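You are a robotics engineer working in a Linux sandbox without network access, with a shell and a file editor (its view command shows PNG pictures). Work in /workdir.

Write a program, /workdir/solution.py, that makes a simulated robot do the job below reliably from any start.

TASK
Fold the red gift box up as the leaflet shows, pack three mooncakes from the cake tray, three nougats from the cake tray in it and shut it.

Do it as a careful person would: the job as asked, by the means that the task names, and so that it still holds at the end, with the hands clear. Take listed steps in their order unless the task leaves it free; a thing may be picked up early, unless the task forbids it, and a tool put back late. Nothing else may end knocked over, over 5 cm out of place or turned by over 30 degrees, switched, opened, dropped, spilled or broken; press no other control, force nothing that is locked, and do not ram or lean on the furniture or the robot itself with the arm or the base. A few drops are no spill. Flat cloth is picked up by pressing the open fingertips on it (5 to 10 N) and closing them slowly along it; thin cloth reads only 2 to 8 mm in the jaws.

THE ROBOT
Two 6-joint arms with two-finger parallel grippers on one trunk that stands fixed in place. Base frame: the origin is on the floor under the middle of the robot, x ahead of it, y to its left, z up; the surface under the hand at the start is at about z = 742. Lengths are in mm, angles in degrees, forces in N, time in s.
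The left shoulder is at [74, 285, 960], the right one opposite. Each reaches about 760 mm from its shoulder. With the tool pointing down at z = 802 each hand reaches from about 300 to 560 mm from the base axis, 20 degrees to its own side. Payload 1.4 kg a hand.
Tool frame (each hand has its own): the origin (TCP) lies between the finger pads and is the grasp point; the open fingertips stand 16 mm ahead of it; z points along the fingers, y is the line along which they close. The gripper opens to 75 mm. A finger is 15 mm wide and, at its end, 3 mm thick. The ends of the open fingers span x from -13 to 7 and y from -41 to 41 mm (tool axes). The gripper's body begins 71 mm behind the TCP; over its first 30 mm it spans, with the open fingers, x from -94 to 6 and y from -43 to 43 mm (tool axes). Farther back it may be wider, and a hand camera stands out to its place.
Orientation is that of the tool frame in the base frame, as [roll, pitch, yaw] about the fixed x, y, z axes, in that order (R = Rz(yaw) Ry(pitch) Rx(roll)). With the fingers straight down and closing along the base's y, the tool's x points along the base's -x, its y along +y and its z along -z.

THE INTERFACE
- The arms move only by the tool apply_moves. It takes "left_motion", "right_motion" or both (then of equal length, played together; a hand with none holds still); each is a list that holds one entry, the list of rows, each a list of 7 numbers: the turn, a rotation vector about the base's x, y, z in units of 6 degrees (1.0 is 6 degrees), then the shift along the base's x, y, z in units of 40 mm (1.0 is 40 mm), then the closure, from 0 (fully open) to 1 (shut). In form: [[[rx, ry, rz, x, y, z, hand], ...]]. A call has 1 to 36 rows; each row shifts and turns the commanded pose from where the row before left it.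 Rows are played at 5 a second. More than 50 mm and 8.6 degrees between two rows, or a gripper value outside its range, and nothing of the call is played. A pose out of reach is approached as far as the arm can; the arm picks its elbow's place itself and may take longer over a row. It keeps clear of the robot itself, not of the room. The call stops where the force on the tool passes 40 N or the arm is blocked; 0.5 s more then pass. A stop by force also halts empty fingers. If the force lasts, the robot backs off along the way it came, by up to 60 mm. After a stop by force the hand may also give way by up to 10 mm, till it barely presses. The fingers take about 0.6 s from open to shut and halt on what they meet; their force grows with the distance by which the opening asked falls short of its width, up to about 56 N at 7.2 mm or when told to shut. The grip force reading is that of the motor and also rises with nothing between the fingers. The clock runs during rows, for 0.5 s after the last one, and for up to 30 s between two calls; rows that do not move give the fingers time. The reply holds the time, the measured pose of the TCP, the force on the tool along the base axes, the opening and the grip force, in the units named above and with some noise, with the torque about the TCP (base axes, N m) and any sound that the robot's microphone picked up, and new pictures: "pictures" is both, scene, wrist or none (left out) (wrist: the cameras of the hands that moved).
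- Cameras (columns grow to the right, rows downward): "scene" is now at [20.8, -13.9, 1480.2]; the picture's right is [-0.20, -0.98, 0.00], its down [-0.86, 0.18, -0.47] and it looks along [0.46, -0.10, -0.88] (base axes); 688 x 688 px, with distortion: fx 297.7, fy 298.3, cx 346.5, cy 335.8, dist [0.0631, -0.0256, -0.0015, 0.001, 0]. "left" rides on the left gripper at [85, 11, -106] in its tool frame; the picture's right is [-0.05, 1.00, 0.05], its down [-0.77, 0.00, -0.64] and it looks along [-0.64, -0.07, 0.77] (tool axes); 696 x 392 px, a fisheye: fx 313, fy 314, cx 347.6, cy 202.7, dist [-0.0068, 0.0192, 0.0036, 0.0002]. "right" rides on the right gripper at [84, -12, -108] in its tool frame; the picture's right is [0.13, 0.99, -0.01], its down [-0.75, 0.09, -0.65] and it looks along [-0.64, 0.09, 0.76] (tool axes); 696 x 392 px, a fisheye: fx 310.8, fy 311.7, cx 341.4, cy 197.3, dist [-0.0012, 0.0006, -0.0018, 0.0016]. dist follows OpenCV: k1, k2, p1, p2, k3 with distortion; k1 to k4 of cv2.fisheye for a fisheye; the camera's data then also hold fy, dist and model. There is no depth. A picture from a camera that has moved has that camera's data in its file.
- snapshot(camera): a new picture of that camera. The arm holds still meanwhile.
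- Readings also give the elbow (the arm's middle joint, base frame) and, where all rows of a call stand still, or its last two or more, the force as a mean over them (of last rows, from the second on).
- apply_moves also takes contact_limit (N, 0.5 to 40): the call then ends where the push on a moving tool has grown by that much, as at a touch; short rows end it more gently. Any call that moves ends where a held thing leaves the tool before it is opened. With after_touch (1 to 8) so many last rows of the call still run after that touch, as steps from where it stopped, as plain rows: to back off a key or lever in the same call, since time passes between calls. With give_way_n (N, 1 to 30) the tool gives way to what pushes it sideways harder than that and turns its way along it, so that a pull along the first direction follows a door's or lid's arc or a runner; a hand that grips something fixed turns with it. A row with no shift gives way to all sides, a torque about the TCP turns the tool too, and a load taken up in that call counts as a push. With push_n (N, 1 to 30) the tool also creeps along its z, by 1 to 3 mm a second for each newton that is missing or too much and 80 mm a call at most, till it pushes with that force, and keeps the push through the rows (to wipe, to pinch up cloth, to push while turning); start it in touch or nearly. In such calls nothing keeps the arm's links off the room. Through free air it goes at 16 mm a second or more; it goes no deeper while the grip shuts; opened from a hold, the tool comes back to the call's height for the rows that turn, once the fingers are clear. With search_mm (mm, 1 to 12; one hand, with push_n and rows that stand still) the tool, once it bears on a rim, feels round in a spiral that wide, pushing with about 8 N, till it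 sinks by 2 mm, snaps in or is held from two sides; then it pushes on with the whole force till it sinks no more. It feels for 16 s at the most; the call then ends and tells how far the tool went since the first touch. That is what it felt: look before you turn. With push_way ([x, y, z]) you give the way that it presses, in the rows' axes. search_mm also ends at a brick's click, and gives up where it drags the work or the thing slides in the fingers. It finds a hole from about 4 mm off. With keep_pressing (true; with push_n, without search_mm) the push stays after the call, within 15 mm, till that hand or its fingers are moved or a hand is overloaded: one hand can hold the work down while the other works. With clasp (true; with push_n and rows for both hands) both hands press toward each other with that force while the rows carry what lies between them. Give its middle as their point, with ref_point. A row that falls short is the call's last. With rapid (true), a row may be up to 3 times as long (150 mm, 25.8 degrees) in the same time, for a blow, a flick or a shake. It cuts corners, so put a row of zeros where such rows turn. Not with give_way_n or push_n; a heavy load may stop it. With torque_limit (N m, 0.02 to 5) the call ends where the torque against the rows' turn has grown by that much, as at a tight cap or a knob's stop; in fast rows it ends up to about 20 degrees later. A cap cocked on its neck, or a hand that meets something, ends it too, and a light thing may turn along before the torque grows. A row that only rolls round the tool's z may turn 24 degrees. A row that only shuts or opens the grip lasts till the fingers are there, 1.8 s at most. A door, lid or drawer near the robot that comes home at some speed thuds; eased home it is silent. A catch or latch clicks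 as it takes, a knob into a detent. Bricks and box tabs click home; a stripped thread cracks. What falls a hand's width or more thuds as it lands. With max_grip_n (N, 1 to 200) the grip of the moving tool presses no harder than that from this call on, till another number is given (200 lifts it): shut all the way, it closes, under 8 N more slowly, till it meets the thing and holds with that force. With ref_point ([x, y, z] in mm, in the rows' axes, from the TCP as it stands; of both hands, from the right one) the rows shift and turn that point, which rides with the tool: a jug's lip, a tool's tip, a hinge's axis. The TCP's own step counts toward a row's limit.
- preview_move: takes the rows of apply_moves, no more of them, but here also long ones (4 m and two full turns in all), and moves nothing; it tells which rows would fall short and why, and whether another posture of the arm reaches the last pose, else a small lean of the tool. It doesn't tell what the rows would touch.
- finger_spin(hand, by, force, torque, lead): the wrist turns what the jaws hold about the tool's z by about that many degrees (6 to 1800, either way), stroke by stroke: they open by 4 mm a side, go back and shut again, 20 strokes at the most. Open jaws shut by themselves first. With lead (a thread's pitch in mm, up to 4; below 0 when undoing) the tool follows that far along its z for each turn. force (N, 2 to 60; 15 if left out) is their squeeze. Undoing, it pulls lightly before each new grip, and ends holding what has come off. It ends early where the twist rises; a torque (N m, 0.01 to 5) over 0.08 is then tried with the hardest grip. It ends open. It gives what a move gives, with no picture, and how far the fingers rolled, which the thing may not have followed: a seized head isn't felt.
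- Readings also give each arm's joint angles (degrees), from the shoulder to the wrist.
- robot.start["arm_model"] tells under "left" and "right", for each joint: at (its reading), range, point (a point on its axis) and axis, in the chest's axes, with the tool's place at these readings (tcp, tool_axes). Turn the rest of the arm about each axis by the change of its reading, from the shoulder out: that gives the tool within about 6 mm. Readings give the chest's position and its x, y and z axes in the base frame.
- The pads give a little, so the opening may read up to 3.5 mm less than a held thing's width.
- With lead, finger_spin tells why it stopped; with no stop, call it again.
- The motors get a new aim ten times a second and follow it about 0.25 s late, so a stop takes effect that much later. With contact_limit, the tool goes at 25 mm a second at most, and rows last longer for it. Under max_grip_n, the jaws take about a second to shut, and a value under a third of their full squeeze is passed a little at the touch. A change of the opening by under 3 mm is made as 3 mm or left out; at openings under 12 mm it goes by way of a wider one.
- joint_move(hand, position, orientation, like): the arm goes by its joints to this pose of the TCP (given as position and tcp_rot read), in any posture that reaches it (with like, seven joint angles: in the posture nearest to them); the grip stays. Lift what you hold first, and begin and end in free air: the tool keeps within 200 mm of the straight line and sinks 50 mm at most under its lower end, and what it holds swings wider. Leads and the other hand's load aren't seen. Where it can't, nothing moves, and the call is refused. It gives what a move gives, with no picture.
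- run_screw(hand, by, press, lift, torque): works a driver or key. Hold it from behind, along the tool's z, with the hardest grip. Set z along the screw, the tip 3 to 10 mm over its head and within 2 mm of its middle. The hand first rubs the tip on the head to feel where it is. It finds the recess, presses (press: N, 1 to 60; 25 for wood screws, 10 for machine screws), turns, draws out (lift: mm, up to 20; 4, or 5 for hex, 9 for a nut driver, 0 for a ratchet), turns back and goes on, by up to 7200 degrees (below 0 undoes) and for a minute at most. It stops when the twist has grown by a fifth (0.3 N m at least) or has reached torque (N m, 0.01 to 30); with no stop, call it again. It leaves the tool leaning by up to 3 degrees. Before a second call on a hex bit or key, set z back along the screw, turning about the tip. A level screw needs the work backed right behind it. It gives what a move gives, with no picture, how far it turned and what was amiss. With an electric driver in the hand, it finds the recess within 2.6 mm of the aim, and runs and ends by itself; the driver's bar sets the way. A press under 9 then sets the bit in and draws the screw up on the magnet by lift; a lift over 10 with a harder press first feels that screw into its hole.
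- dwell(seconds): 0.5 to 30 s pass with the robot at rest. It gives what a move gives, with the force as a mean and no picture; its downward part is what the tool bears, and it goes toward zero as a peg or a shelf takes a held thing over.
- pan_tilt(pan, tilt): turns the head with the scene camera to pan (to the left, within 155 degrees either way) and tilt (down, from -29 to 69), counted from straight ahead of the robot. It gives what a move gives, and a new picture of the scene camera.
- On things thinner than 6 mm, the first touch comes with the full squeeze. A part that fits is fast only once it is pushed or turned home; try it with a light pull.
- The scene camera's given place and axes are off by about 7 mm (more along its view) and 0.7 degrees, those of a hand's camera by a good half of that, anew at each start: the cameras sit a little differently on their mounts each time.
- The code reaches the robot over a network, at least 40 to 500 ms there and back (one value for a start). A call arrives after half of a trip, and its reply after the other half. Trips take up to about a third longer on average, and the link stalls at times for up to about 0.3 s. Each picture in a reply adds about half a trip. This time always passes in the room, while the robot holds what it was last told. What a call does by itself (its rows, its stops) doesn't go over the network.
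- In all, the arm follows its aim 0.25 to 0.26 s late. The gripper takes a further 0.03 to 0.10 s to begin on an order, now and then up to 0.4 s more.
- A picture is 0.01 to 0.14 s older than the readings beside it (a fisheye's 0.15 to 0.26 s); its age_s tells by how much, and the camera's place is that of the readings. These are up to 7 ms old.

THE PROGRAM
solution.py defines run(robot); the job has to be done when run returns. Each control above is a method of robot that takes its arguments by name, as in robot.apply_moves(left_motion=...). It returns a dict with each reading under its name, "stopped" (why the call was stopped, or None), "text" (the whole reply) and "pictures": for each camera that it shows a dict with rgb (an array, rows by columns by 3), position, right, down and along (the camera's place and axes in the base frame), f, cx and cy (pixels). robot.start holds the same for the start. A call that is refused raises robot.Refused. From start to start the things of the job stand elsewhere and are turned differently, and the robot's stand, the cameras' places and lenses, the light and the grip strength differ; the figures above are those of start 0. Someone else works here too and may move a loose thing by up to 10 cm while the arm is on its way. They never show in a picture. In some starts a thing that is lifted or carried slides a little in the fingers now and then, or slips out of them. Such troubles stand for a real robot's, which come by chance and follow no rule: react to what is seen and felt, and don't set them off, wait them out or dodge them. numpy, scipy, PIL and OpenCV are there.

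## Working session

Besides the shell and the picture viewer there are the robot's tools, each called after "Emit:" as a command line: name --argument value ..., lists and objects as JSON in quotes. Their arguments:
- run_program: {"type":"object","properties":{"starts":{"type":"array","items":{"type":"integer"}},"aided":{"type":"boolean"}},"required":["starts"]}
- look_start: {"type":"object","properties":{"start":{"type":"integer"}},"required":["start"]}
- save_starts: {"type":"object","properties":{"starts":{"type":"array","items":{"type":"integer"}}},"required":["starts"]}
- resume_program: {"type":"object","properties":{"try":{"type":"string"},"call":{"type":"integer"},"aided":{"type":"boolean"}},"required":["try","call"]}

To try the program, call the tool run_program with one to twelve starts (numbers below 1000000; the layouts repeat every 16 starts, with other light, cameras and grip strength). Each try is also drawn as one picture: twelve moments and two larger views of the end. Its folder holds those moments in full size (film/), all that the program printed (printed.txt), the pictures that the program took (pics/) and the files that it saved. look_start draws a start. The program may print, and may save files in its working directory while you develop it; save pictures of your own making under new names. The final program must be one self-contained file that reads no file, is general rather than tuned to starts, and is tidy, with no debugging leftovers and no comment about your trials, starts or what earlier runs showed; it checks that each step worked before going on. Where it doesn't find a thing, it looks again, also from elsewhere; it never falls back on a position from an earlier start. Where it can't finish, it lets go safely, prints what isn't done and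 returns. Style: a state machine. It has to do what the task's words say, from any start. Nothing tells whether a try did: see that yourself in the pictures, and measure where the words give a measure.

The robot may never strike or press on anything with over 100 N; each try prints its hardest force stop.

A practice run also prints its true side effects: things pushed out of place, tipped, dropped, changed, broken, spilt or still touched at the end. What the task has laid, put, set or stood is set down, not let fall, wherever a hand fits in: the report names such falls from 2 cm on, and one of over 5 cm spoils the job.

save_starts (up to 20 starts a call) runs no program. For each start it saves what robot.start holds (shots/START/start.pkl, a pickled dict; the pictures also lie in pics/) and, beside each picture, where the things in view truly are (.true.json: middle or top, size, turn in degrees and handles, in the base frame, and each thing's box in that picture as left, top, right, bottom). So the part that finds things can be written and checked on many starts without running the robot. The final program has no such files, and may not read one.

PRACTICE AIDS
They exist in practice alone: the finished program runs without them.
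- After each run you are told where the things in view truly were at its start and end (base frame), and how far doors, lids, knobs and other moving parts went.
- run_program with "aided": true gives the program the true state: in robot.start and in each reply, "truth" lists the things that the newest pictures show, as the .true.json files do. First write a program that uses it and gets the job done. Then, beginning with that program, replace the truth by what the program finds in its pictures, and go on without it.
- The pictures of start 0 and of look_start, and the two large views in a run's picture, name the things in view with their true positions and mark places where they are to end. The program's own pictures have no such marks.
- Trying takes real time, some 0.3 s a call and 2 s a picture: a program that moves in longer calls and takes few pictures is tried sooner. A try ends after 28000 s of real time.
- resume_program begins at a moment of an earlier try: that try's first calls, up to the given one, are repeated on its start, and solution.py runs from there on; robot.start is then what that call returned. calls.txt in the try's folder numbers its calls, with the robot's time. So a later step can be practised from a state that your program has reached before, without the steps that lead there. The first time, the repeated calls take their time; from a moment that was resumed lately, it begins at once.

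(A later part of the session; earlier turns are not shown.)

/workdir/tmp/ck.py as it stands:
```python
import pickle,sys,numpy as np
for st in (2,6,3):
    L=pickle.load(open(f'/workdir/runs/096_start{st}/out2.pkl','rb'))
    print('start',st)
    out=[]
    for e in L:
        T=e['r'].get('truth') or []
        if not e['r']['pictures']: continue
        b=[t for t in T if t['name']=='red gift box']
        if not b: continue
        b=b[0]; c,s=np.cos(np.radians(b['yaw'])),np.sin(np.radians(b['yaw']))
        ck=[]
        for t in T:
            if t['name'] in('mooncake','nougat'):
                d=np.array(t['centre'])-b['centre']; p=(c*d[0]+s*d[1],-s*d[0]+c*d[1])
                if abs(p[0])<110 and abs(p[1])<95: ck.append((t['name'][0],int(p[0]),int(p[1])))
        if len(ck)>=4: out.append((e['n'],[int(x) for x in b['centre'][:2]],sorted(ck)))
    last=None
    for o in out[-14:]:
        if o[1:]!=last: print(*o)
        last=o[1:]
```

View /workdir/tmp/b.png

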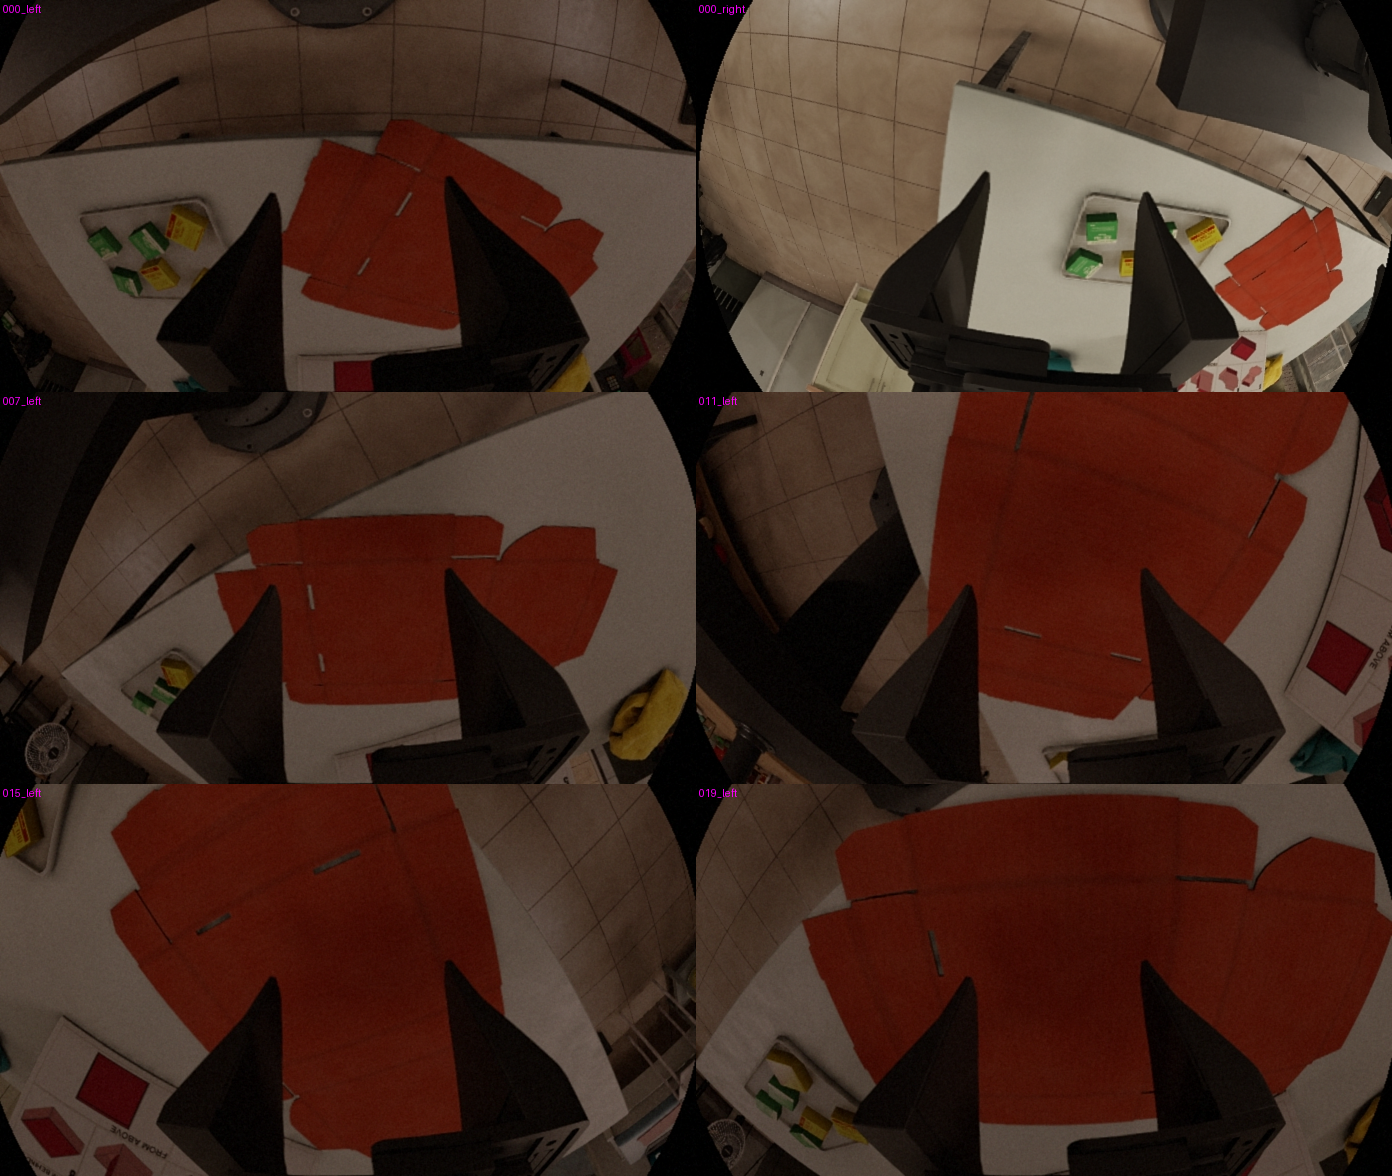

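View /workdir/tmp/a.png

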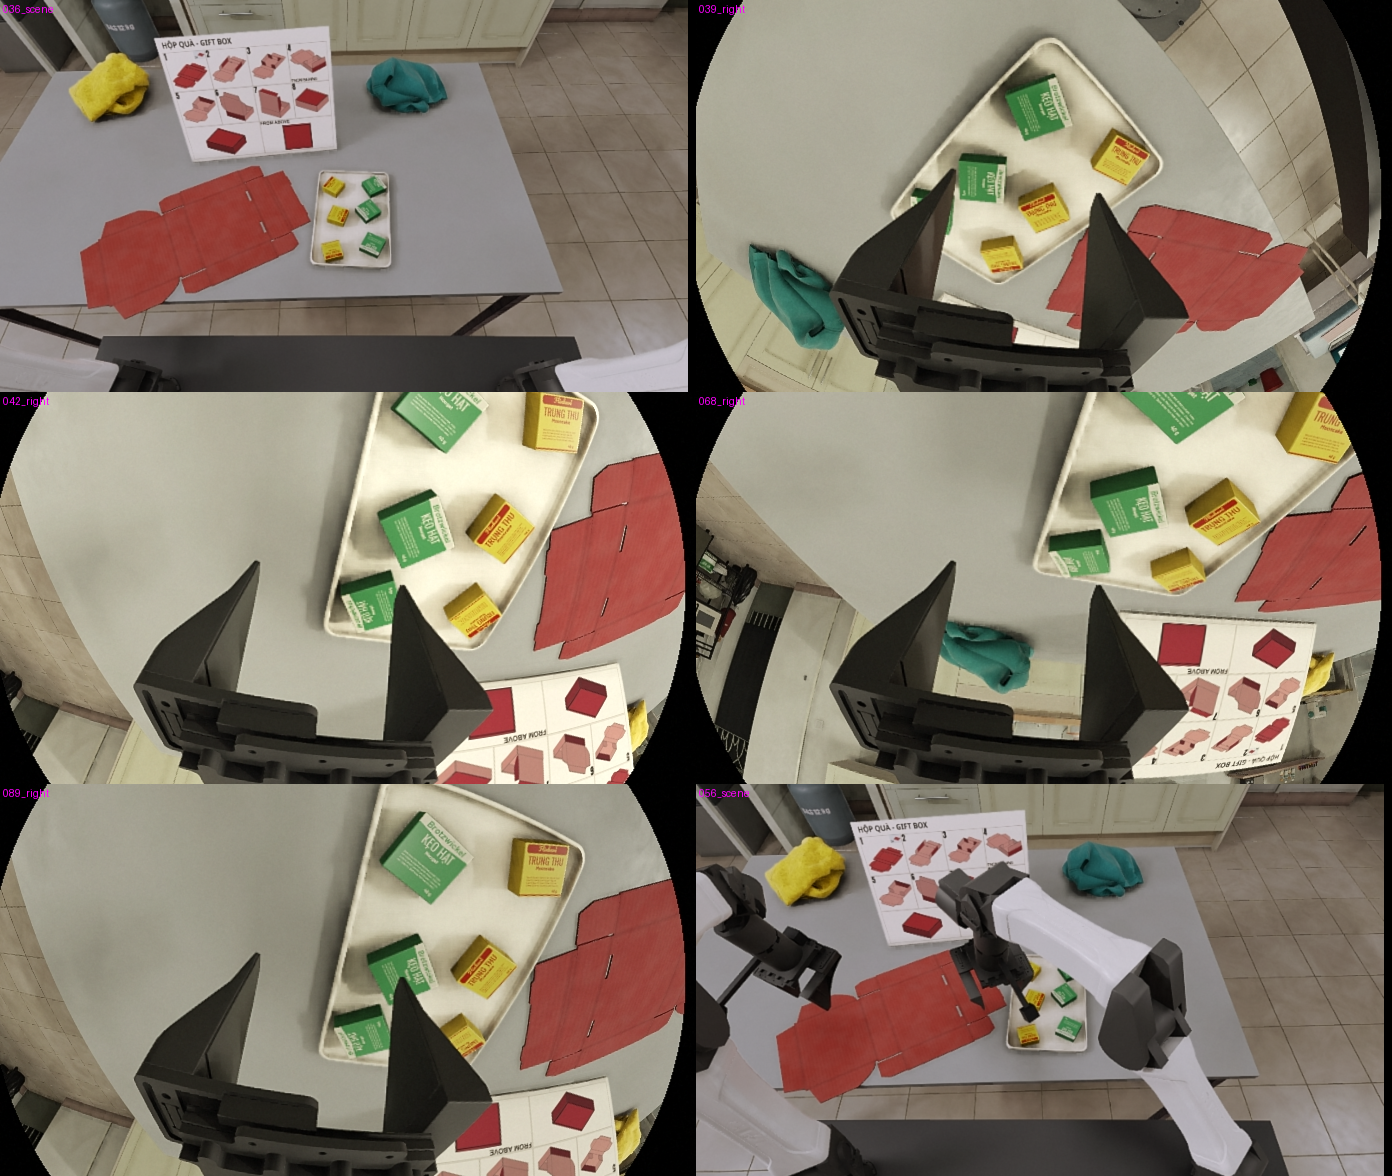

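```bash
cd /workdir && cat dev/harness.py | head -120; cat dev/b.py; ls dev; ls shots | wc -l; ls shots | tr '\n' ' '
```

```text
# ================= dev harness
import pickle, base64, traceback, zlib, time as _time, sys as _sys
np.set_printoptions(precision=1, suppress=True, linewidth=170)
LOG = open('log.txt', 'w')
def say(*a): _print(*a, file=LOG, flush=True)
_print = print
def print(*a): say('  !!', *a)
def ab(n): return {'lid': 'lid'}.get(n, ''.join(w[0] for w in n.split()))
def I(v): return '(' + ','.join('%.0f' % x for x in np.ravel(v)) + ')'
def PB(b): return I([*b[:2, 3], bearing(b[:, 0])])
class Spy:
    def __init__(s, r, n): s.r = r; s.n = n; s.start = r.start; s.Refused = r.Refused; s.log = []; s.T = {}; s.said = {}; s.job = None; s.last = r.start; s.truth(r.start)
    def truth(s, r):
        o = ''
        for t in r.get('truth') or []:
            n = t['name'].replace('red gift box ', ''); s.T[n] = t
            v = round(t['now']) if 'now' in t else (*map(int, t['centre']), int(t['yaw']), t['tilt']) if n in ('red gift box', 'cake tray') else 0
            if v != s.said.get(n, 0): s.said[n] = v; o += ' %s=%s' % (ab(n), str(v).replace(' ', ''))
        return o
    def __getattr__(s, name):
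        def call(**k):
            r = getattr(s.r, name)(**k); s.n += 1
            if name == 'preview_move': return r
            s.last = {**s.last, **r}
            o = ''
            f = lambda v: ' '.join('%.0f' % x for x in v)
            for h in HANDS:
                if h + '_motion' in k and s.job:
                    A = s.job.arms; A.reading = r
                    o += ' %s[%s] F(%s) w%.0f' % (h[0], ' '.join('%.1f' % x for x in apply(np.linalg.inv(s.job.belief.box), A.tip(h))), f(r[h + '_contact_force']), r[h + '_gripper_width'])
            for l in r['text'].split('\n'):
                if l and not l.startswith(('time_s', 'left_', 'right_', 'chest', 'head pan', 'left joints allow', 'right joints allow', 'taken', 'stops so far')): o += ' !' + l[:260]
            o += s.truth(r)
            if o: say('#%d' % s.n + o)
            pics = {c: dict(p, rgb=cv2.imencode('.jpg', np.asarray(p['rgb']), [1, 96, cv2.IMWRITE_JPEG_SAMPLING_FACTOR, cv2.IMWRITE_JPEG_SAMPLING_FACTOR_444])[1]) for c, p in (r.get('pictures') or {}).items()}
            s.log.append(dict(n=s.n, name=name, args=k, r={**s.last, 'pictures': pics}, T=dict(s.T), B=pickle.dumps(s.job.belief.__dict__) if pics else None))
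            return r
        return call
    def mark(s, tag):
        j = s.job
        say('== %s @%d t=%.0f cpu=%.0f' % (tag, s.n, s.last['time_s'], _time.process_time()))
        flat = lambda v: ('NT', type(v).__name__, tuple(v)) if hasattr(v, '_fields') else [flat(x) for x in v] if type(v) is list else v
        open('cp%d.pkl' % s.n, 'wb').write(pickle.dumps((s.n, j.belief.__dict__, j.arms.command, j.arms.opening, {k: flat(v) for k, v in j.__dict__.items() if k not in ('arms', 'belief', 'robot')})))
def unflat(v): return globals()[v[1]](*v[2]) if type(v) is tuple and len(v) == 3 and type(v[0]) is str and v[0] == 'NT' else [unflat(x) for x in v] if type(v) is list else v
def wrap(owner, name, after):
    f = owner[name] if type(owner) is dict else getattr(owner, name)
    def g(*a, **k):
        r = None
        try:
            r = f(*a, **k); return r
        finally: after(r, *a, **k)
    owner.__setitem__(name, g) if type(owner) is dict else setattr(owner, name, g)
AG = [0]; SAID = {}
def _upd(r, B, views): AG[0] = r or 0; SPY.log[-1].setdefault('fits', []).append((None, pickle.dumps(B.__dict__), [v.camera for v in views]))
def _fit(tag):
    def f(r, j, *a, **k):
        A = j.belief.angles; T = SPY.T; b = T.get('red gift box')
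        say('   %s %.2f' % (tag, AG[0]), *([PB(j.belief.box) + ('e' + I([*(j.belief.mean[:3] - b['centre']), wrapped(j.belief.mean[3] - b['yaw'])]) if b else '')] * (tag != 'gl')),
            *['%s=%.0f' % (ab(n), A[n]) + ('(%.0f)' % T[n]['now'] if n in T and abs(T[n]['now'] - A[n]) > 2 else '') for n in FOLDS
              if tag != 'gl' and (abs(A[n] - SAID.get(n, 0)) > 4 or (n in T and abs(T[n]['now'] - A[n]) > 8))])
        if tag != 'gl': SAID.update(A)
    return f
def _ch(c): return I([x for x in c if np.ndim(x) == 0 and not isinstance(x, Crease)]) if np.ndim(c[0]) == 0 else ''
def _lean(w): return '%.0f' % np.degrees(np.arccos(-w.goals[0].pose[2, 2].clip(-1, 1)))
def _tray(r, j, *a):
    t = SPY.T.get('cake tray')
    if j.tray: say('   tray', PB(j.tray.pose) + I(j.tray.size[:2]), '%.2f' % j.tray.match, 'e' + I(j.tray.pose[:2, 3] - t['centre'][:2]) if t else '', ''.join(sorted(c.kind[0] for c in j.cakes)))
def _cake(r, view, guess, spread, *a, **k):
    if r and _sys._getframe(2).f_code.co_name != 'find_cakes':
        T = [t for t in SPY.last.get('truth') or [] if t['name'] == r.kind]; t = min(T, key=lambda t: length(r.foot - t['centre']), default=None)
        say('   cake', r.kind[0], I(r.foot - guess.foot), '%.0f %.2f' % (r.size, r.match), 'e' + I([*(r.foot - t['centre'])[:2], wrapped(r.yaw - t['yaw'], 90)]) if t else '')
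def instrument():
    wrap(Belief, 'update', _upd); wrap(Worker, 'survey', _fit('sv')); wrap(Worker, 'glance', _fit('gl')); wrap(Worker, 'calibrate', _fit('cal'))
    wrap(Worker, 'hover', lambda r, j, ways: say('   ways', *[h[0] + _ch(w.choice) + _lean(w) for h, w in ways.items()]))
    wrap(Worker, 'best_place', lambda r, j, *a: r is None or np.allclose(r, j.belief.box) or say('   slide', PB(r)))
    wrap(Worker, 'see_tray', _tray); wrap(globals(), 'fit_cake', _cake)
def until(j, *ends):
    while j.state in STATES and j.state not in ends:
        n = SPY.n; s = j.state; j.step()
        if SPY.n > n: SPY.mark(s)
def main(j): until(j); say('END', j.state); j.finish()
def run(robot):
    global SPY
    st = pickle.loads(zlib.decompress(base64.b64decode(STATE))) if STATE else None
    SPY = Spy(robot, st[0] if st else 0); j = SPY.job = Job(SPY); instrument()
    if st: j.belief.__dict__.update(st[1]); j.arms.command, j.arms.opening = st[2:4]; j.__dict__.update({k: unflat(v) for k, v in st[4].items()})
    try: main(j)
    except Exception: say("EXC " + "".join(traceback.format_exc().splitlines(1)[-1:])[:300] + " ".join(f"{f.name}:{f.lineno}" for f in traceback.extract_tb(_sys.exc_info()[2])))
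    finally:
        SPY.mark('end'); pickle.dump(SPY.log, open('out2.pkl', 'wb'))
# b.py exp [run call] : sources + harness + experiment -> solution.py ;  b.py final : sources only
import sys,glob,base64,zlib
s=''.join(open(f).read() for f in sorted(glob.glob('/workdir/src/*.py')))
if sys.argv[1]!='final':
    st=''
    if len(sys.argv)>2:
        r,_,k=sys.argv[2].partition('.'); d=sorted(glob.glob(f'/workdir/runs/{int(r):03d}_'+('start'+k if k else '*')))[0]; st=base64.b64encode(zlib.compress(open(f'{d}/cp{sys.argv[3]}.pkl','rb').read())).decode()
    s+=open('/workdir/dev/harness.py').read()+f'STATE={st!r}\n'+open(f'/workdir/dev/{sys.argv[1]}.py').read()
compile(s,'s','exec'); open('/workdir/solution.py','w').write(s)
ag.py
b.py
c.sh
cakeset.py
cat.py
ck.py
col.py
colfit.py
e1.py
e2.py
e3.py
e4.py
e5.py
e6.py
e7.py
e8.py
e9.py
fake.py
feas.py
ff.py
fit0.py
full.py
g.sh
harness.py
hd.py
l.sh
lev.py
lib0.py
ll.sh
meet.py
mk.py
mont.py
moved.py
ng.py
ov.py
p.py
pk.py
pr.py
rf.py
rp.py
s.py
scenes.py
sd.py
sd2.py
shut_ok.py
sl.py
sub.py
sum.py
t.py
tr.py
trays.py
trayset.py
trt.py
tv.py
v.py
ver.py
ver2.py
why.py
16
0 1 10 11 12 13 14 15 2 3 4 5 6 7 8 9 
```

```bash
cd /workdir && cat src/c_arms.py; grep -n "def on_rim" -A45 src/e_ways.py; grep -n "def parking" -A28 src/e_ways.py; grep -n "def climb" -A22 src/a_geometry.py
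```

```text
# ---------------------------------------------------------------- moving

Goal = namedtuple("Goal", "pose opening force", defaults=(None, np.zeros(3)))


def within_reach(hand, pose, margin=8):
    """The pose, with the fingers leaning outward and turning back as far as the joints need to keep a margin."""
    for _ in range(30):
        posture = Posture(hand, pose)
        _, _, elbow, wrist, _, spin = posture.angles
        if elbow > JOINT_RANGE[2, 0] + 2 * margin and wrist < JOINT_RANGE[3, 1] - margin:
            break
        pose = about(pose[:3, 3], posture.axes[1], -1.5) @ pose
    excess = spin - np.clip(spin, *JOINT_RANGE[5] + (margin, -margin))
    return pose @ frame(turn(Z, HANDS[hand] * excess))


def raised(goal, height):
    return goal._replace(pose=shifted(goal.pose, height * Z))


def placed(origin, goal):
    return Goal(origin @ goal.pose, goal.opening, origin[:3, :3] @ goal.force)


class Arms:
    """Moves the hands to true poses, and leads the soft joints so that they give a wanted force."""

    def __init__(self, robot, belief):
        self.robot, self.belief, self.reading = robot, belief, robot.start
        self.command = self.read_both()
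        self.opening = {hand: self.width(hand) for hand in HANDS}
        self.heard = ""

    def note(self, reading):
        self.reading = reading
        self.heard += "".join(re.findall(r"heard:.*", reading["text"]))

    def read(self, hand):
        rotation = Rotation.from_euler("xyz", self.reading[hand + "_tcp_rot"], degrees=True)
        return frame(rotation.as_matrix(), self.reading[hand + "_position"]) @ TIP

    def read_both(self):
        return {hand: self.read(hand) for hand in HANDS}

    def pose(self, hand):
        return self.belief.arm_error(hand, Posture(hand, self.read(hand))) @ self.read(hand)

    def tip(self, hand):
        return self.pose(hand)[:3, 3]

    def width(self, hand):
        return self.reading[hand + "_gripper_width"]

    def carries(self, hand):
        return self.opening[hand] < 1 and self.width(hand) > 15

    def force(self, hand):
        return np.array(self.reading[hand + "_contact_force"])

    def aim(self, hand, goal):
        pose = goal.pose
        for _ in range(2):
            pose = np.linalg.inv(self.belief.arm_error(hand, Posture(hand, pose))) @ goal.pose
        return within_reach(hand, Posture(hand, pose).led(goal.force), 3)

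    def move(self, step=40.0, settle=0, options=(), **paths):
        """Take hands through lists of goals, `step` mm a row; tell why that was stopped, if it was."""
        track = {hand: [(self.command[hand], self.opening[hand])] for hand in paths}
        for goals in zip(*paths.values()):
            legs = {hand: between(track[hand][-1][0], self.aim(hand, goal)) for hand, goal in zip(paths, goals)}
            count = int(max(max(length(spin) / 8, length(shift) / step) for spin, shift in legs.values())) + 1
            for (hand, (spin, shift)), goal in zip(legs.items(), goals):
                pose, opening = track[hand][-1]
                change = 0 if goal.opening is None else goal.opening - opening
                track[hand] += [(frame(turn(spin, share) @ pose[:3, :3], pose[:3, 3] + share * shift),
                                 opening + share * change) for share in np.arange(1, count + 1) / count]
        for points in track.values():
            points += points[-1:] * settle
        for first in range(0, len(points) - 1, 36):
            parts = {hand: points[first:first + 37] for hand, points in track.items()}
            motions = {hand + "_motion": [list(map(self.row, part, part[1:]))] for hand, part in parts.items()}
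            self.note(self.robot.apply_moves(**motions, **dict(options)))
            short = {hand: int(row) for hand, row in re.findall(r"(\w+) hand out of reach.*?row (\d+)", self.reading["text"])}
            for hand, part in parts.items():
                self.command[hand], self.opening[hand] = part[min(short.values(), default=-1) - (hand in short)]
            if self.reading["stopped"] and not short:
                self.command = self.read_both()
            if self.reading["stopped"] or short:
                raise Trouble(self.reading["stopped"] or "a hand fell short of its goal")

    @staticmethod
    def row(start, end):
        spin, shift = between(*(pose @ np.linalg.inv(TIP) for pose, _ in (start, end)))
        return np.r_[spin / 6, shift / 40, np.clip(1 - end[1] / OPEN, 0, 1)].tolist()

    def route(self, hand, goal, height, detour):
        """Goals that take a hand up to a height, across, and down; it turns at the end that is on its own side."""
        start, end = (within_reach(hand, shifted(pose, Z * max(height - pose[2, 3], 0)))
                      for pose in (self.pose(hand), goal.pose))
        yaws = [bearing(posture.axes[1]) - 90 + HANDS[hand] * posture.angles[5]
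                for posture in (Posture(hand, start), Posture(hand, end))]
        lean, shift = between(*(frame(turn(Z, -yaw) @ pose[:3, :3], pose[:3, 3]) for yaw, pose in zip(yaws, (start, end))))
        goals = []
        for share in np.linspace(0, 1, 9):
            turned = np.clip(2 * share - (shift[1] * HANDS[hand] > 0), 0, 1)
            spin = turn(Z, np.interp(turned, (0, 1), yaws)) @ turn(lean, turned) @ turn(Z, -yaws[0])
            aside = detour * min(4 * share, 1, 4 - 4 * share) * HANDS[hand] * Y
            pose = within_reach(hand, frame(spin @ start[:3, :3], start[:3, 3] + share * shift + aside))
            if 0 < share < 1:
                pose = shifted(pose, X * max(26 - deck_gap(Posture(hand, pose).balls(OPEN)), 0))
            goals.append(Goal(pose, np.interp(share, (0, 1), (self.opening[hand], goal.opening))))
        return goals + [goal]

    def schedule(self, height, detour, goals):
        """The least room between the arms, and the hands' paths to their goals if one waits where it would near the other."""
        routes = {hand: [Goal(self.pose(hand), self.opening[hand])] for hand in HANDS}
        for hand, goal in goals.items():
            routes[hand] += self.route(hand, goal, height, detour)
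        left, right = ([Posture(hand, goal.pose).balls(goal.opening) for goal in routes[hand]] for hand in HANDS)
        timings = {(0, 0): (25, [])}
        for i, j in list(np.ndindex(len(left), len(right)))[1:]:
            room, steps = max((timings[key] for key in ((i - 1, j - 1), (i - 1, j), (i, j - 1)) if key in timings),
                              key=lambda timing: timing[0] - 0.5 * len(timing[1]))
            timings[i, j] = min(room, gap(left[i], right[j])), steps + [dict(left=i, right=j)]
        room, steps = timings[i, j]
        return room, {hand: [routes[hand][step[hand]] for step in steps] for hand in goals}

    def travel(self, height, **goals):
        """Take hands over a height to their goals; they swing apart on the way if they have to."""
        self.belief.play.update(dict.fromkeys(goals, 0))
        room, paths = self.schedule(height, 0, goals)
        if room < 10:
            room, paths = max((room + 3, paths), self.schedule(height, 90, goals), key=lambda option: option[0])
        self.move(48, 1, **paths)
        for hand in goals:  # rows are relative, so in free air their sum is drawn toward the reading
            spin, shift = between(self.command[hand], self.read(hand))
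            lost = length(spin) > 2.5 or length(shift) > 10
            self.command[hand] = self.read(hand) if lost else shifted(self.command[hand], 0.25 * shift)

    def part(self):
        """Step the hands sideways for as long as the arms are near each other."""
        for hand in [*HANDS] * 3:
            shifts = np.r_[[0 * Z], 12 * heading(np.arange(0, 360, 30))]
            postures = Posture(hand, shifted(self.read(hand), shifts))
            rooms = gap(postures.balls(OPEN), Posture(other(hand), self.read(other(hand))).balls(OPEN))
            if rooms[0] < 22:
                self.command[hand] = self.read(hand)
                with suppress(Trouble):
                    self.move(12, 1, **{hand: [Goal(shifted(self.pose(hand), shifts[rooms.argmax()] + 3 * Z))]})

    def escape(self, hand, pose):
        """Take a hand to a pose by its joints, which gets it out of a posture that rows cannot leave."""
        if not self.carries(hand):
            self.opening[hand] = max(self.opening[hand], 40)
            self.robot.apply_moves(**{hand + "_motion": [[[0] * 6 + [float(1 - self.opening[hand] / OPEN)]] * 3]})
        tool = pose @ np.linalg.inv(TIP)
        self.note(self.robot.joint_move(hand=hand, position=tool[:3, 3].tolist(),
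                                        orientation=Rotation.from_matrix(tool[:3, :3]).as_euler("xyz", degrees=True).tolist(),
                                        like=np.insert(Posture(hand, pose).angles, 2, 0).tolist()))
        self.command[hand] = self.read(hand)

    def feel(self, depth, **goals):
        """Lower hands through their goals until they bear on something; tell how far above its goal each one does."""
        self.move(20, **{hand: [Goal(shifted(goal.pose, height * Z)) for height in (15, 8, 3)] for hand, goal in goals.items()})
        friction, heights = {hand: np.clip(self.force(hand)[2], 0, 6) for hand in goals}, {}
        for height in np.arange(1, -depth, -1.5):
            self.move(**{hand: [Goal(shifted(goals[hand].pose, height * Z), None, -2 * Z)] for hand in goals.keys() - heights})
            for hand in goals.keys() - heights:
                if self.force(hand)[2] > friction[hand] + 4:
                    heights[hand] = self.tip(hand)[2] - goals[hand].pose[2, 3]
            if len(heights) == len(goals):
                break
        return heights

    def touch(self, **goals):
        heights = self.feel(16, **goals)
        if len(heights) < len(goals):
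            raise Trouble("the fingertips found nothing to bear on")
        if max(heights.values()) > 10:
            raise Trouble("a hand has come down on something else")
        return heights

    def wait(self, seconds):
        self.note(self.robot.dwell(seconds=seconds))
        if self.reading["stopped"]:
            self.command = self.read_both()
            raise Trouble(self.reading["stopped"])

    def view(self, camera):
        picture = self.robot.snapshot(camera=camera)["pictures"][camera]
        return View(camera, picture, {hand: Posture(hand, self.read(hand)) for hand in HANDS})


241:def on_rim(tray, number, yaw, pitch):
242-    point = RIM_PLACE[number] * tray.size - 3 * RIM_NORMAL[number] + (TRAY_FLOOR + 1) * Z
243-    return Goal(tray.pose @ frame(attitude(bearing(RIM_NORMAL[number]) + yaw, pitch), point), 34)
244-
245-
246-def tray_motion(tray, shift, spin):
247-    """The steps of a move of the tray, as transforms of the base frame."""
248-    return blend(tray.pose, shifted(tray.pose @ frame(turn(Z, spin)), shift), np.linspace(0, 1, 5)) @ np.linalg.inv(tray.pose)
249-
250-
251-def rim_grips(tray, shift, spin):
252-    """The ways to move the tray by its rim, away from the corners; it swings least when drawn in line with its middle."""
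253-    steps = tray_motion(tray, shift, spin)[::2]
254-    for grip in product(np.flatnonzero(length(RIM_PLACE) < 0.6), (90, -90), (0, 15, 30)):
255-        start = on_rim(tray, *grip)
256-        lever = start.pose[:3, 3] - tray.pose[:3, 3]
257-        cost = 0.3 * abs(np.cross(lever, unit(shift))[2]) + 10 * (lever @ shift < 0) + 0.3 * grip[2]
258-        yield Way(cost, grip, [start._replace(pose=pose) for pose in steps @ start.pose])
259-
260-
261-def parking(tray, cakes, box, hand, room):
262-    """The nearest place for the tray that leaves room for folding and keeps its cakes within reach."""
263-    middle, rim = tray.pose[:3, 3], rim_balls(tray)[::2]
264-    shifts = np.array(list(product(range(-200, 161, 10), range(0, 361, 10), [0]))) * (1, HANDS[hand], 1)
265-    points, needed = rim[:, :3] + shifts[:, None], LID_ROOM if box[1, 1] * HANDS[hand] > 0 else FRONT_ROOM
266-    costs = (0.3 * length(shifts) + np.maximum(needed - (HANDS[hand] * points[..., 1]).min(1), 0)
267-             + np.maximum(abs(length((middle + shifts - FOOT[hand])[:, :2]) - 380) - 50, 0))
268-    load = cake_balls(cakes)[:, :3] + shifts[:, None]
269-    footing = np.minimum(inset(room.table, points).min(1) + 50, inset(room.table, load).min(1, initial=99))
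270-    for number in np.argsort(costs):
271-        gaps = gap(balls_at(rim[:, :3] + np.linspace(0, shifts[number], 8)[:, None], 5), room.obstacles)
272-        if gaps.min() > min(gaps[0] - 4, 10) and footing[number] > 0:
273-            return middle + shifts[number]
274-    return middle
275-
276-
277-def probes(foot):
278-    """The ways to come down on a cake with shut fingertips, however it lies."""
279-    return [Way(lean, None, [Goal(frame(tilt @ attitude(yaw), foot + height * Z), 0, -3 * Z) for height in (55, 25)])
280-            for (lean, tilt), yaw in product(LEANS, range(0, 360, 45))]
281-
282-
283-def cake_grips(cakes, kinds, tray, box, hand):
284-    """The ways to take a cake of these kinds, the cheaper the more room the fingers have; one astray in the box comes first."""
285-    for cake in (cake for cake in cakes if cake.kind in kinds):
286-        around = np.r_[rim_balls(tray), cake_balls([known for known in cakes if known is not cake])]
261:def parking(tray, cakes, box, hand, room):
262-    """The nearest place for the tray that leaves room for folding and keeps its cakes within reach."""
263-    middle, rim = tray.pose[:3, 3], rim_balls(tray)[::2]
264-    shifts = np.array(list(product(range(-200, 161, 10), range(0, 361, 10), [0]))) * (1, HANDS[hand], 1)
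265-    points, needed = rim[:, :3] + shifts[:, None], LID_ROOM if box[1, 1] * HANDS[hand] > 0 else FRONT_ROOM
266-    costs = (0.3 * length(shifts) + np.maximum(needed - (HANDS[hand] * points[..., 1]).min(1), 0)
267-             + np.maximum(abs(length((middle + shifts - FOOT[hand])[:, :2]) - 380) - 50, 0))
268-    load = cake_balls(cakes)[:, :3] + shifts[:, None]
269-    footing = np.minimum(inset(room.table, points).min(1) + 50, inset(room.table, load).min(1, initial=99))
270-    for number in np.argsort(costs):
271-        gaps = gap(balls_at(rim[:, :3] + np.linspace(0, shifts[number], 8)[:, None], 5), room.obstacles)
272-        if gaps.min() > min(gaps[0] - 4, 10) and footing[number] > 0:
273-            return middle + shifts[number]
274-    return middle
275-
276-
277-def probes(foot):
278-    """The ways to come down on a cake with shut fingertips, however it lies."""
279-    return [Way(lean, None, [Goal(frame(tilt @ attitude(yaw), foot + height * Z), 0, -3 * Z) for height in (55, 25)])
280-            for (lean, tilt), yaw in product(LEANS, range(0, 360, 45))]
281-
282-
283-def cake_grips(cakes, kinds, tray, box, hand):
284-    """The ways to take a cake of these kinds, the cheaper the more room the fingers have; one astray in the box comes first."""
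285-    for cake in (cake for cake in cakes if cake.kind in kinds):
286-        around = np.r_[rim_balls(tray), cake_balls([known for known in cakes if known is not cake])]
287-        for yaw in cake.yaw + np.arange(0, 360, 90):
288-            goals = [at_cake(cake.foot, yaw, height, cake.size + 15) for height in (2, 50)]
289-            room = gap(hand_balls(*goals[0][:2])[:2], around)
104:def climb(score, start, spread, count=400, rounds=9):
105-    """The numbers near `start` that score best, and their score: the best of each round seed the next."""
106-    random, spread = np.random.default_rng(0), np.asarray(spread, float)
107-    trials = start + spread * random.uniform(-1, 1, (3 * count, len(start)))
108-    for number in range(rounds):
109-        scores = score(trials)
110-        best = trials[np.argsort(-scores)[:count // 16]]
111-        steps = spread * 0.25 * 0.65 ** number * random.normal(size=(count, len(start)))
112-        trials = np.r_[best, np.clip(random.choice(best, count) + steps, start - spread, start + spread)]
113-    return best[0], scores.max()
114-
115-
116-# ---------------------------------------------------------------- the arms
117-
118-HANDS = {"left": 1, "right": -1}
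119-FOOT = {hand: np.array([60.0, 300 * side, 960]) for hand, side in HANDS.items()}
120-DECK_FRONT, DECK_TOP = 150, 895
121-TIP = frame(origin=(2, 0, 16))
122-OPEN = 75.0
123-JOINT_RANGE = np.array([[-148, 173], [-88, 118], [14, 175], [-88, 88], [2, 178], [-118, 118]])
124-JOINT_STIFFNESS = np.array([310, 310, 310, 9.4, 9.4, 9.4]) * 1000 * np.pi / 180  # N mm per degree
125-
126-
```

```bash
cd /workdir && cat dev/full.py; echo "def main(j): until(j,'raise sides'); say('END', j.state)" > dev/e10.py && python dev/b.py e10 && cat dev/trayset.py dev/trt.py dev/cakeset.py dev/lib0.py dev/ck.py | head -150; cat dev/g.sh; df -h /workdir | tail -1
```

```text
exec(open('/workdir/dev/t.py').read())
import re
out=[]
for d in sorted(glob.glob('runs/09[3-8]_start*')+glob.glob('runs/1*_start*')):
    try: L=pickle.load(open(d+'/out2.pkl','rb'))
    except Exception: continue
    marks=[(int(m[2]),m[1]) for m in re.finditer(r'^== (.*?) @(\d+)',open(d+'/log.txt').read(),re.M)]
    for k,e in enumerate(L):
        st=next((s for n,s in marks if n>=e['n']),'')
        if st not in ('find tray','clear tray','find cakes','clear box','return tray') or e['name']!='snapshot': continue
        (c,p),=e['r']['pictures'].items(); t=e['T'].get('cake tray')
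        if not t or c=='left': continue
        away=length(np.array(e['r']['right_position'])[:2]-(130,-620))<80
        if c=='scene' and not away: continue
        if c=='right' and (L[k-1]['name']=='snapshot' or length(np.array(e['r']['right_position'])[:2]-t['centre'][:2])>230): continue
        cakes=[x for x in e['r'].get('truth') or [] if x['name'] in KINDS]
        out.append(dict(tag='%s.%s#%d'%(d[5:8],d.split('start')[1],e['n']),state=st,r={kk:v for kk,v in e['r'].items() if kk.endswith(('position','tcp_rot','pictures'))},B=e['B'],tray=t,cakes=cakes,cam=c))
pickle.dump(out,open('tmp/trayset.pkl','wb'))
print(len(out),Counter((o['state'],o['cam']) for o in out))
S={o['tag'].split('#')[0].split('.')[1]:o['tray']['size'] for o in out}; print(S); print(out[0]['tray'])
# replays see_tray over each run's tray views, with the prior carried along
exec(open('/workdir/dev/tr.py').read())
import time
runs=sorted({o['tag'].split('#')[0] for o in D if o['tag']>'101.6'})[int(sys.argv[1])::2]; res=[]; rng=np.random.default_rng(0)
for run in runs:
    w=Worker.__new__(Worker); w.tray=w.table=None; w.cakes=[]; w.packed=[]; last=None
    for i,o in enumerate(D):
        if o['tag'].split('#')[0]!=run: continue
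        B,v=view(o); w.belief=B; T=true(o); jump=0
        if w.tray is None and o['state']!='find tray': break
        if last is not None:
            M=T.pose@np.linalg.inv(last.pose); jump=rng.random()<.25 and o['state']!='find tray'
            if jump: M=shifted(M,rng.uniform(50,100)*heading(rng.uniform(0,360)))
            w.tray=w.tray._replace(pose=M@w.tray.pose); w.cakes=[c._replace(foot=apply(M,c.foot)) for c in w.cakes if o['state'] not in ('clear box','return tray')]
        last=T; t0=time.time(); err=''
        try: w.see_tray(v)
        except Trouble as e: err=str(e)
        t=w.tray; a=np.r_[(t.pose-T.pose)[:2,3],wrapped(bearing(t.pose[:,0])-bearing(T.pose[:,0]),180),(t.size-T.size)[:2],t.match,time.time()-t0]
        res.append((o['tag'],o['cam'],{'j':a},i))
        if err or length(a[:2])>26 or abs(a[2])>4 or abs(a[3:5]).max()>22:
            print(o['tag'],i,o['cam'],o['state'],'JUMP'*int(jump),err,a[:5].round(),'%.2f'%a[5],flush=True)
            w.tray=T._replace(match=.4); w.cakes=[]
pickle.dump(res,open(f'tmp/tr{sys.argv[1]}.pkl','wb'))
exec(open('/workdir/dev/t.py').read())
import re
out=[]
for d in sorted(glob.glob('runs/09[6-8]_start*')+glob.glob('runs/1*_start*')):
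    try: L=pickle.load(open(d+'/out2.pkl','rb'))
    except Exception: continue
    marks=[(int(m[2]),m[1]) for m in re.finditer(r'^== (.*?) @(\d+)',open(d+'/log.txt').read(),re.M)]; last=None
    for k,e in enumerate(L):
        st=next(((n,s) for n,s in marks if n>=e['n']),(0,''))
        if st[1]!='take cake' or e['name']!='snapshot' or not e['r'].get('truth'): continue
        cakes=[x for x in e['r']['truth'] if x['name'] in KINDS]
        out.append(dict(tag='%s.%s#%d'%(d[5:8],d.split('start')[1],e['n']),close=last==st,r={kk:v for kk,v in e['r'].items() if kk.endswith(('position','tcp_rot','pictures'))},B=e['B'],tray=e['T'].get('cake tray'),cakes=cakes)); last=st
pickle.dump(out,open('tmp/cakeset.pkl','wb')); print(len(out),sum(o['close'] for o in out))
print(sorted({(x['name'][0],*x['size']) for o in out for x in o['cakes']}))
print(max(len({tuple(x['size']) for x in o['cakes'] if x['name']==k}) for o in out for k in KINDS))
import numpy as np, pickle, json, cv2
from scipy.spatial.transform import Rotation as Rot
def rot(axis,deg):
    a=np.array({'x':[1,0,0],'y':[0,1,0],'z':[0,0,1]}[axis] if isinstance(axis,str) else axis,float)
    return Rot.from_rotvec(a/np.linalg.norm(a)*np.radians(deg)).as_matrix()
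DOWN=np.diag([-1,1,-1.])
def RR(yaw=0,pitch=0,roll=0):
    return rot('z',yaw)@rot('y',-pitch)@rot('x',roll)@DOWN
SIDE={'left':1,'right':-1}
LIM=np.array([[-148,173],[-88,118],[14,175],[-88,88],[2,178],[-118,118.]])
def ik(h,p,R):
    s=SIDE[h]; W=np.array(p)-44*R[:,0]-166.5*R[:,2]-[60,300*s,960]
    az=np.arctan2(W[1],W[0]); r=np.array([np.cos(az),np.sin(az),0]); n=np.array([-r[1],r[0],0])
    z=R[:,2]; lat=np.arcsin(np.clip(z@n,-1,1)); sm=np.arctan2(z@r,z[2])%(2*np.pi)
    a=np.hypot(W[0],W[1])-20-74*np.sin(sm); b=W[2]-74*np.cos(sm); d=np.hypot(a,b)
    c=(d*d-264**2-252.2**2)/(2*264*252.2)
    if c>1: return None
    e=np.arccos(c); j2=np.arctan2(a,b)-np.arctan2(252.2*np.sin(e),264+252.2*np.cos(e))
    j4=e+np.radians(13.77); j5=sm-j2-j4
    x0=r*np.cos(sm)-np.array([0,0,1])*np.sin(sm)
    j7=np.arctan2(np.cross(x0,R[:,0])@z,x0@R[:,0])
    return np.degrees([-s*az,j2,j4,j5,np.pi/2+s*lat,-s*j7])
def margin(h,p,R):
    q=ik(h,p,R)
    return -99 if q is None else min((q-LIM[:,0]).min(),(LIM[:,1]-q).min())
class Bot:
    def __init__(s, robot):
        s.r=robot; s.last=robot.start; s.log=[('start',None,robot.start)]; s.f=open('log.txt','w')
        s.grip={h:float(np.clip(1-s.last[h+'_gripper_width']/75,0,1)) for h in SIDE}
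        s.cmd={h:s.pose(h) for h in SIDE}; s.T={}; s.upd()
    def upd(s):
        for t in s.last.get('truth',[]) or []:
            s.T[t['name'].replace('red gift box ','')]=dict(t,t=s.last['time_s'])
    def say(s,*a): print(*a,file=s.f,flush=True)
    def pose(s,h):
        return np.array(s.last[h+'_position']), Rot.from_euler('xyz',s.last[h+'_tcp_rot'],degrees=True).as_matrix()
    def rec(s,tag,r,hands=SIDE):
        s.last={**s.last,'truth':[],**r}; s.upd(); s.log.append((tag,dict(s.cmd),r))
        f=lambda v,n=1:' '.join('%.*f'%(n,x) for x in v)
        o='#%d %s'%(len(s.log)-1,tag)+(' STOP '+str(r['stopped'])[:150] if r.get('stopped') else '')
        for h in hands:
            p,R=s.pose(h)
            o+=' |%s %s e %s r %s F %s w %s/%.0f'%(h[0],f(p),f(p-s.cmd[h][0]),f(Rot.from_matrix(R@s.cmd[h][1].T).as_rotvec(degrees=True)),f(r.get(h+'_mean force',r.get(h+'_contact_force')),0),r.get(h+'_gripper_width'),r.get(h+'_grasp_force'))
        for l in r['text'].split('\n'):
            if not l.startswith(('time_s','left_','right_','chest','head pan','left joints allow','right joints allow','stop','taken')): o+=' !'+l
        if r.get('truth'):
            ab=lambda n:{'lid':'lid'}.get(n,''.join(w[0] for w in n.split()))
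            o+=' T '+' '.join('%s=%.0f'%(ab(t['name'][13:]),t['now']) for t in r['truth'] if t.get('now'))
            bx=[(t['centre'],t['yaw'],t['tilt']) for t in r['truth'] if t['name']=='red gift box']
            if bx and bx!=getattr(s,'bx',0): s.bx=bx; o+=' box %s'%(bx[0],)
        s.say(o)
        return r
    def path(s,tag='',pictures=None,step=35,turn=7,hold=1,opts={},**T):
        """T: hand -> list of (p,R[,grip]) of equal length"""
        rows={h:[] for h in T}; m=len(next(iter(T.values())))
        for i in range(m):
            n=1; D={}
            for h in T:
                p,R=T[h][i][:2]; g=T[h][i][2] if len(T[h][i])>2 else s.grip[h]
                if margin(h,p,R)<0: s.say('   UNREACH',h,np.round(p),ik(h,p,R))
                p0,R0=s.cmd[h]; d=np.array(p)-p0; w=Rot.from_matrix(R@R0.T).as_rotvec(degrees=True)
                n=max(n,int(np.ceil(np.linalg.norm(d)/step)),int(np.ceil(np.linalg.norm(w)/turn))); D[h]=(d,w,g)
                s.cmd[h]=(np.array(p,float),R); s.grip[h]=g
            for h,(d,w,g) in D.items(): rows[h]+=[[float(x) for x in list(w/n/6)+list(d/n/40)+[g]]]*n
        for h in T: rows[h]+=[[0]*6+[s.grip[h]]]*hold
        N=len(rows[h])
        for k in range(0,N,36):
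            kw={h+'_motion':[rows[h][k:k+36]] for h in T}
            if pictures and k+36>=N: kw['pictures']=pictures
            r=s.rec(tag,s.r.apply_moves(**kw,**opts),T)
            if r['stopped'] or 'out of reach' in r['text']:
                for h in T: s.cmd[h]=s.pose(h)
                break
        return r
    def go(s,tag='',**k):
        for h in SIDE:
            if h in k: k[h]=[k[h]]
        return s.path(tag,**k)
    def snap(s,c,tag='snap'):
        return s.rec(tag,s.r.snapshot(camera=c),[])
    def save(s): pickle.dump(s.log,open('out.pkl','wb'))
    def frame(s):
        t=s.T['red gift box']; c=np.array(t['centre']); c[2]=t['foot_top_z'][0]; R=rot('z',t['yaw'])
        return (lambda x,y,z: c+R@np.array([x,y,z],float)),R
def tip(p,R,y=0,g=None):
    o=(np.array(p)-R@np.array([0,y,16.]),R)
    return o if g is None else o+(g,)
def run(robot):
    b=Bot(robot)
    try: main(b)
    finally: b.save()
exec(open('/workdir/dev/tr.py').read().replace('trayset','cakeset'))
#!/bin/bash
# g.sh run start from to [width]
awk -v a=$3 -v b=$4 '/^#/{n=substr($1,2)+0} /^==/{match($0,/@[0-9]+/); n=substr($0,RSTART+1,RLENGTH-1)+0} n>=a&&n<=b' /workdir/runs/$(printf %03d $1)_start$2/log.txt | cut -c1-${5:-200}
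/dev/vda        252G   16G   66G  20% /
```

Emit:
run_program --starts '[212,210]' --aided true

```text
start 212: the program ran to its end; ended at 201 s after 87 calls; force stops 0; side effects: gift tray was pushed out of place; picture: runs/109_start212/film.png
truly, at the start (base frame, mm): red gift box middle [476.0, 291.0, 751.0], turned 27.0 degrees; mooncake middle [488.0, 0.0, 765.0], turned 160.0 degrees; red gift box inside top [476.0, 292.0, 753.0], turned 27.0 degrees; mooncake middle [582.0, 12.0, 765.0], turned -34.0 degrees; mooncake middle [385.0, 14.0, 765.0], turned 105.0 degrees; nougat middle [403.0, -85.0, 764.0], turned 63.0 degrees; nougat middle [503.0, -77.0, 764.0], turned 35.0 degrees; nougat middle [583.0, -97.0, 764.0], turned -152.0 degrees; red gift box left front ear middle [413.0, 132.0, 751.0], turned to -0.0 degrees (shut 90.0, open 0.0); red gift box left side middle [362.0, 233.0, 751.0], turned to 0.0 degrees (shut 90.0, open 0.0); red gift box left back ear middle [311.0, 333.0, 751.0], turned to 0.0 degrees (shut 90.0, open 0.0); red gift box front wall middle [528.0, 190.0, 751.0], turned to -0.0 degrees (shut 90.0, open 0.0); red gift box wall top middle [541.0, 163.0, 751.0], turned to -0.0 degrees (shut 90.0, open 0.0); red gift box inner wall middle [555.0, 137.0, 751.0], turned to 0.0 degrees (shut 90.0, open 0.0); cake tray middle [494.0, -37.0, 756.0], turned -93.0 degrees; red gift box back wall middle [425.0, 392.0, 751.0], turned to -0.0 degrees (shut 90.0, open 0.0)
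truly, at the end (base frame, mm): red gift box middle [476.0, 291.0, 751.0], turned 27.0 degrees; mooncake middle [471.0, -286.0, 765.0], turned 161.0 degrees; red gift box inside top [476.0, 292.0, 753.0], turned 27.0 degrees; mooncake middle [565.0, -273.0, 765.0], turned -32.0 degrees; mooncake middle [369.0, -274.0, 765.0], turned 106.0 degrees; nougat middle [389.0, -373.0, 764.0], turned 64.0 degrees; nougat middle [488.0, -363.0, 764.0], turned 37.0 degrees; nougat middle [569.0, -381.0, 764.0], turned -150.0 degrees; cake tray middle [478.0, -323.0, 756.0], turned -92.0 degrees; red gift box lid flap middle [329.0, 580.0, 751.0], turned to 0.0 degrees (shut 90.0, open 0.0); red gift box left lid wing middle [270.0, 438.0, 751.0], turned to 0.0 degrees (shut 90.0, open 0.0); red gift box lid middle [376.0, 488.0, 751.0], turned to 0.0 degrees (shut 90.0, open 0.0); red gift box left back ear middle [311.0, 333.0, 751.0], turned to 0.0 degrees (shut 90.0, open 0.0); red gift box right lid wing middle [480.0, 544.0, 751.0], turned to 0.0 degrees (shut 90.0, open 0.0)
truly, parts that move: red gift box left front ear turns from 90 (shut) to 0 (open) degrees: -0 at the start, -0 to -0 on the way, -0 at the end; red gift box left side turns from 90 (shut) to 0 (open) degrees: 0 at the start, 0 to 0 on the way, 0 at the end; red gift box left back ear turns from 90 (shut) to 0 (open) degrees: 0 at the start, 0 to 0 on the way, 0 at the end; red gift box front wall turns from 90 (shut) to 0 (open) degrees: -0 at the start, -0 to -0 on the way, -0 at the end; red gift box wall top turns from 90 (shut) to 0 (open) degrees: -0 at the start, -0 to -0 on the way, -0 at the end; red gift box inner wall turns from 90 (shut) to 0 (open) degrees: 0 at the start, 0 to 0 on the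 way, 0 at the end; red gift box back wall turns from 90 (shut) to 0 (open) degrees: -0 at the start, -0 to -0 on the way, -0 at the end; red gift box lid flap turns from 90 (shut) to 0 (open) degrees: 0 at the start, 0 to 0 on the way, 0 at the end

start 210: the program ran to its end; ended at 132 s after 52 calls; force stops 0; side effects: gift tray was pushed out of place; picture: runs/109_start210/film.png
truly, at the start (base frame, mm): red gift box middle [455.0, 239.0, 738.0], turned 15.0 degrees; mooncake middle [534.0, -30.0, 751.0], turned 173.0 degrees; red gift box inside top [455.0, 241.0, 740.0], turned 15.0 degrees; mooncake middle [472.0, -66.0, 751.0], turned 29.0 degrees; mooncake middle [390.0, -114.0, 751.0], turned 65.0 degrees; nougat middle [563.0, -131.0, 752.0], turned -143.0 degrees; nougat middle [435.0, -199.0, 752.0], turned -169.0 degrees; nougat middle [496.0, -143.0, 752.0], turned -146.0 degrees; cake tray middle [484.0, -113.0, 743.0], turned -62.0 degrees; red gift box left side middle [332.0, 206.0, 738.0], turned to 0.0 degrees (shut 90.0, open 0.0); red gift box left front ear middle [361.0, 98.0, 738.0], turned to -0.0 degrees (shut 90.0, open 0.0); red gift box left back ear middle [303.0, 315.0, 738.0], turned to 0.0 degrees (shut 90.0, open 0.0); red gift box front wall middle [485.0, 130.0, 738.0], turned to -0.0 degrees (shut 90.0, open 0.0); red gift box wall top middle [492.0, 101.0, 738.0], turned to -0.0 degrees (shut 90.0, open 0.0); red gift box inner wall middle [500.0, 73.0, 738.0], turned to -0.0 degrees (shut 90.0, open 0.0); red gift box back wall middle [426.0, 349.0, 738.0], turned to -0.0 degrees (shut 90.0, open 0.0)
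truly, at the end (base frame, mm): red gift box middle [455.0, 239.0, 738.0], turned 15.0 degrees; mooncake middle [542.0, -285.0, 751.0], turned 173.0 degrees; red gift box inside top [455.0, 241.0, 740.0], turned 15.0 degrees; mooncake middle [479.0, -320.0, 751.0], turned 28.0 degrees; mooncake middle [396.0, -366.0, 751.0], turned 64.0 degrees; nougat middle [569.0, -386.0, 752.0], turned -144.0 degrees; nougat middle [440.0, -452.0, 752.0], turned -170.0 degrees; nougat middle [502.0, -398.0, 752.0], turned -146.0 degrees; cake tray middle [490.0, -367.0, 743.0], turned -63.0 degrees; red gift box left lid wing middle [284.0, 426.0, 738.0], turned to 0.0 degrees (shut 90.0, open 0.0); red gift box lid flap middle [371.0, 553.0, 738.0], turned to -0.0 degrees (shut 90.0, open 0.0); red gift box lid middle [398.0, 453.0, 738.0], turned to 0.0 degrees (shut 90.0, open 0.0); red gift box left back ear middle [303.0, 315.0, 738.0], turned to 0.0 degrees (shut 90.0, open 0.0)
truly, parts that move: red gift box left side turns from 90 (shut) to 0 (open) degrees: 0 at the start, 0 to 0 on the way, 0 at the end; red gift box left front ear turns from 90 (shut) to 0 (open) degrees: -0 at the start, -0 to -0 on the way, -0 at the end; red gift box left back ear turns from 90 (shut) to 0 (open) degrees: 0 at the start, 0 to 0 on the way, 0 at the end; red gift box front wall turns from 90 (shut) to 0 (open) degrees: -0 at the start, -0 to -0 on the way, -0 at the end; red gift box wall top turns from 90 (shut) to 0 (open) degrees: -0 at the start, -0 to -0 on the way, -0 at the end; red gift box inner wall turns from 90 (shut) to 0 (open) degrees: -0 at the start, -0 to -0 on the way, -0 at the end; red gift box back wall turns from 90 (shut) to 0 (open) degrees: -0 at the start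, -0 to -0 on the way, -0 at the end; red gift box left lid wing turns from 90 (shut) to 0 (open) degrees: 0 at the start, 0 to 0 on the way, 0 at the end
```

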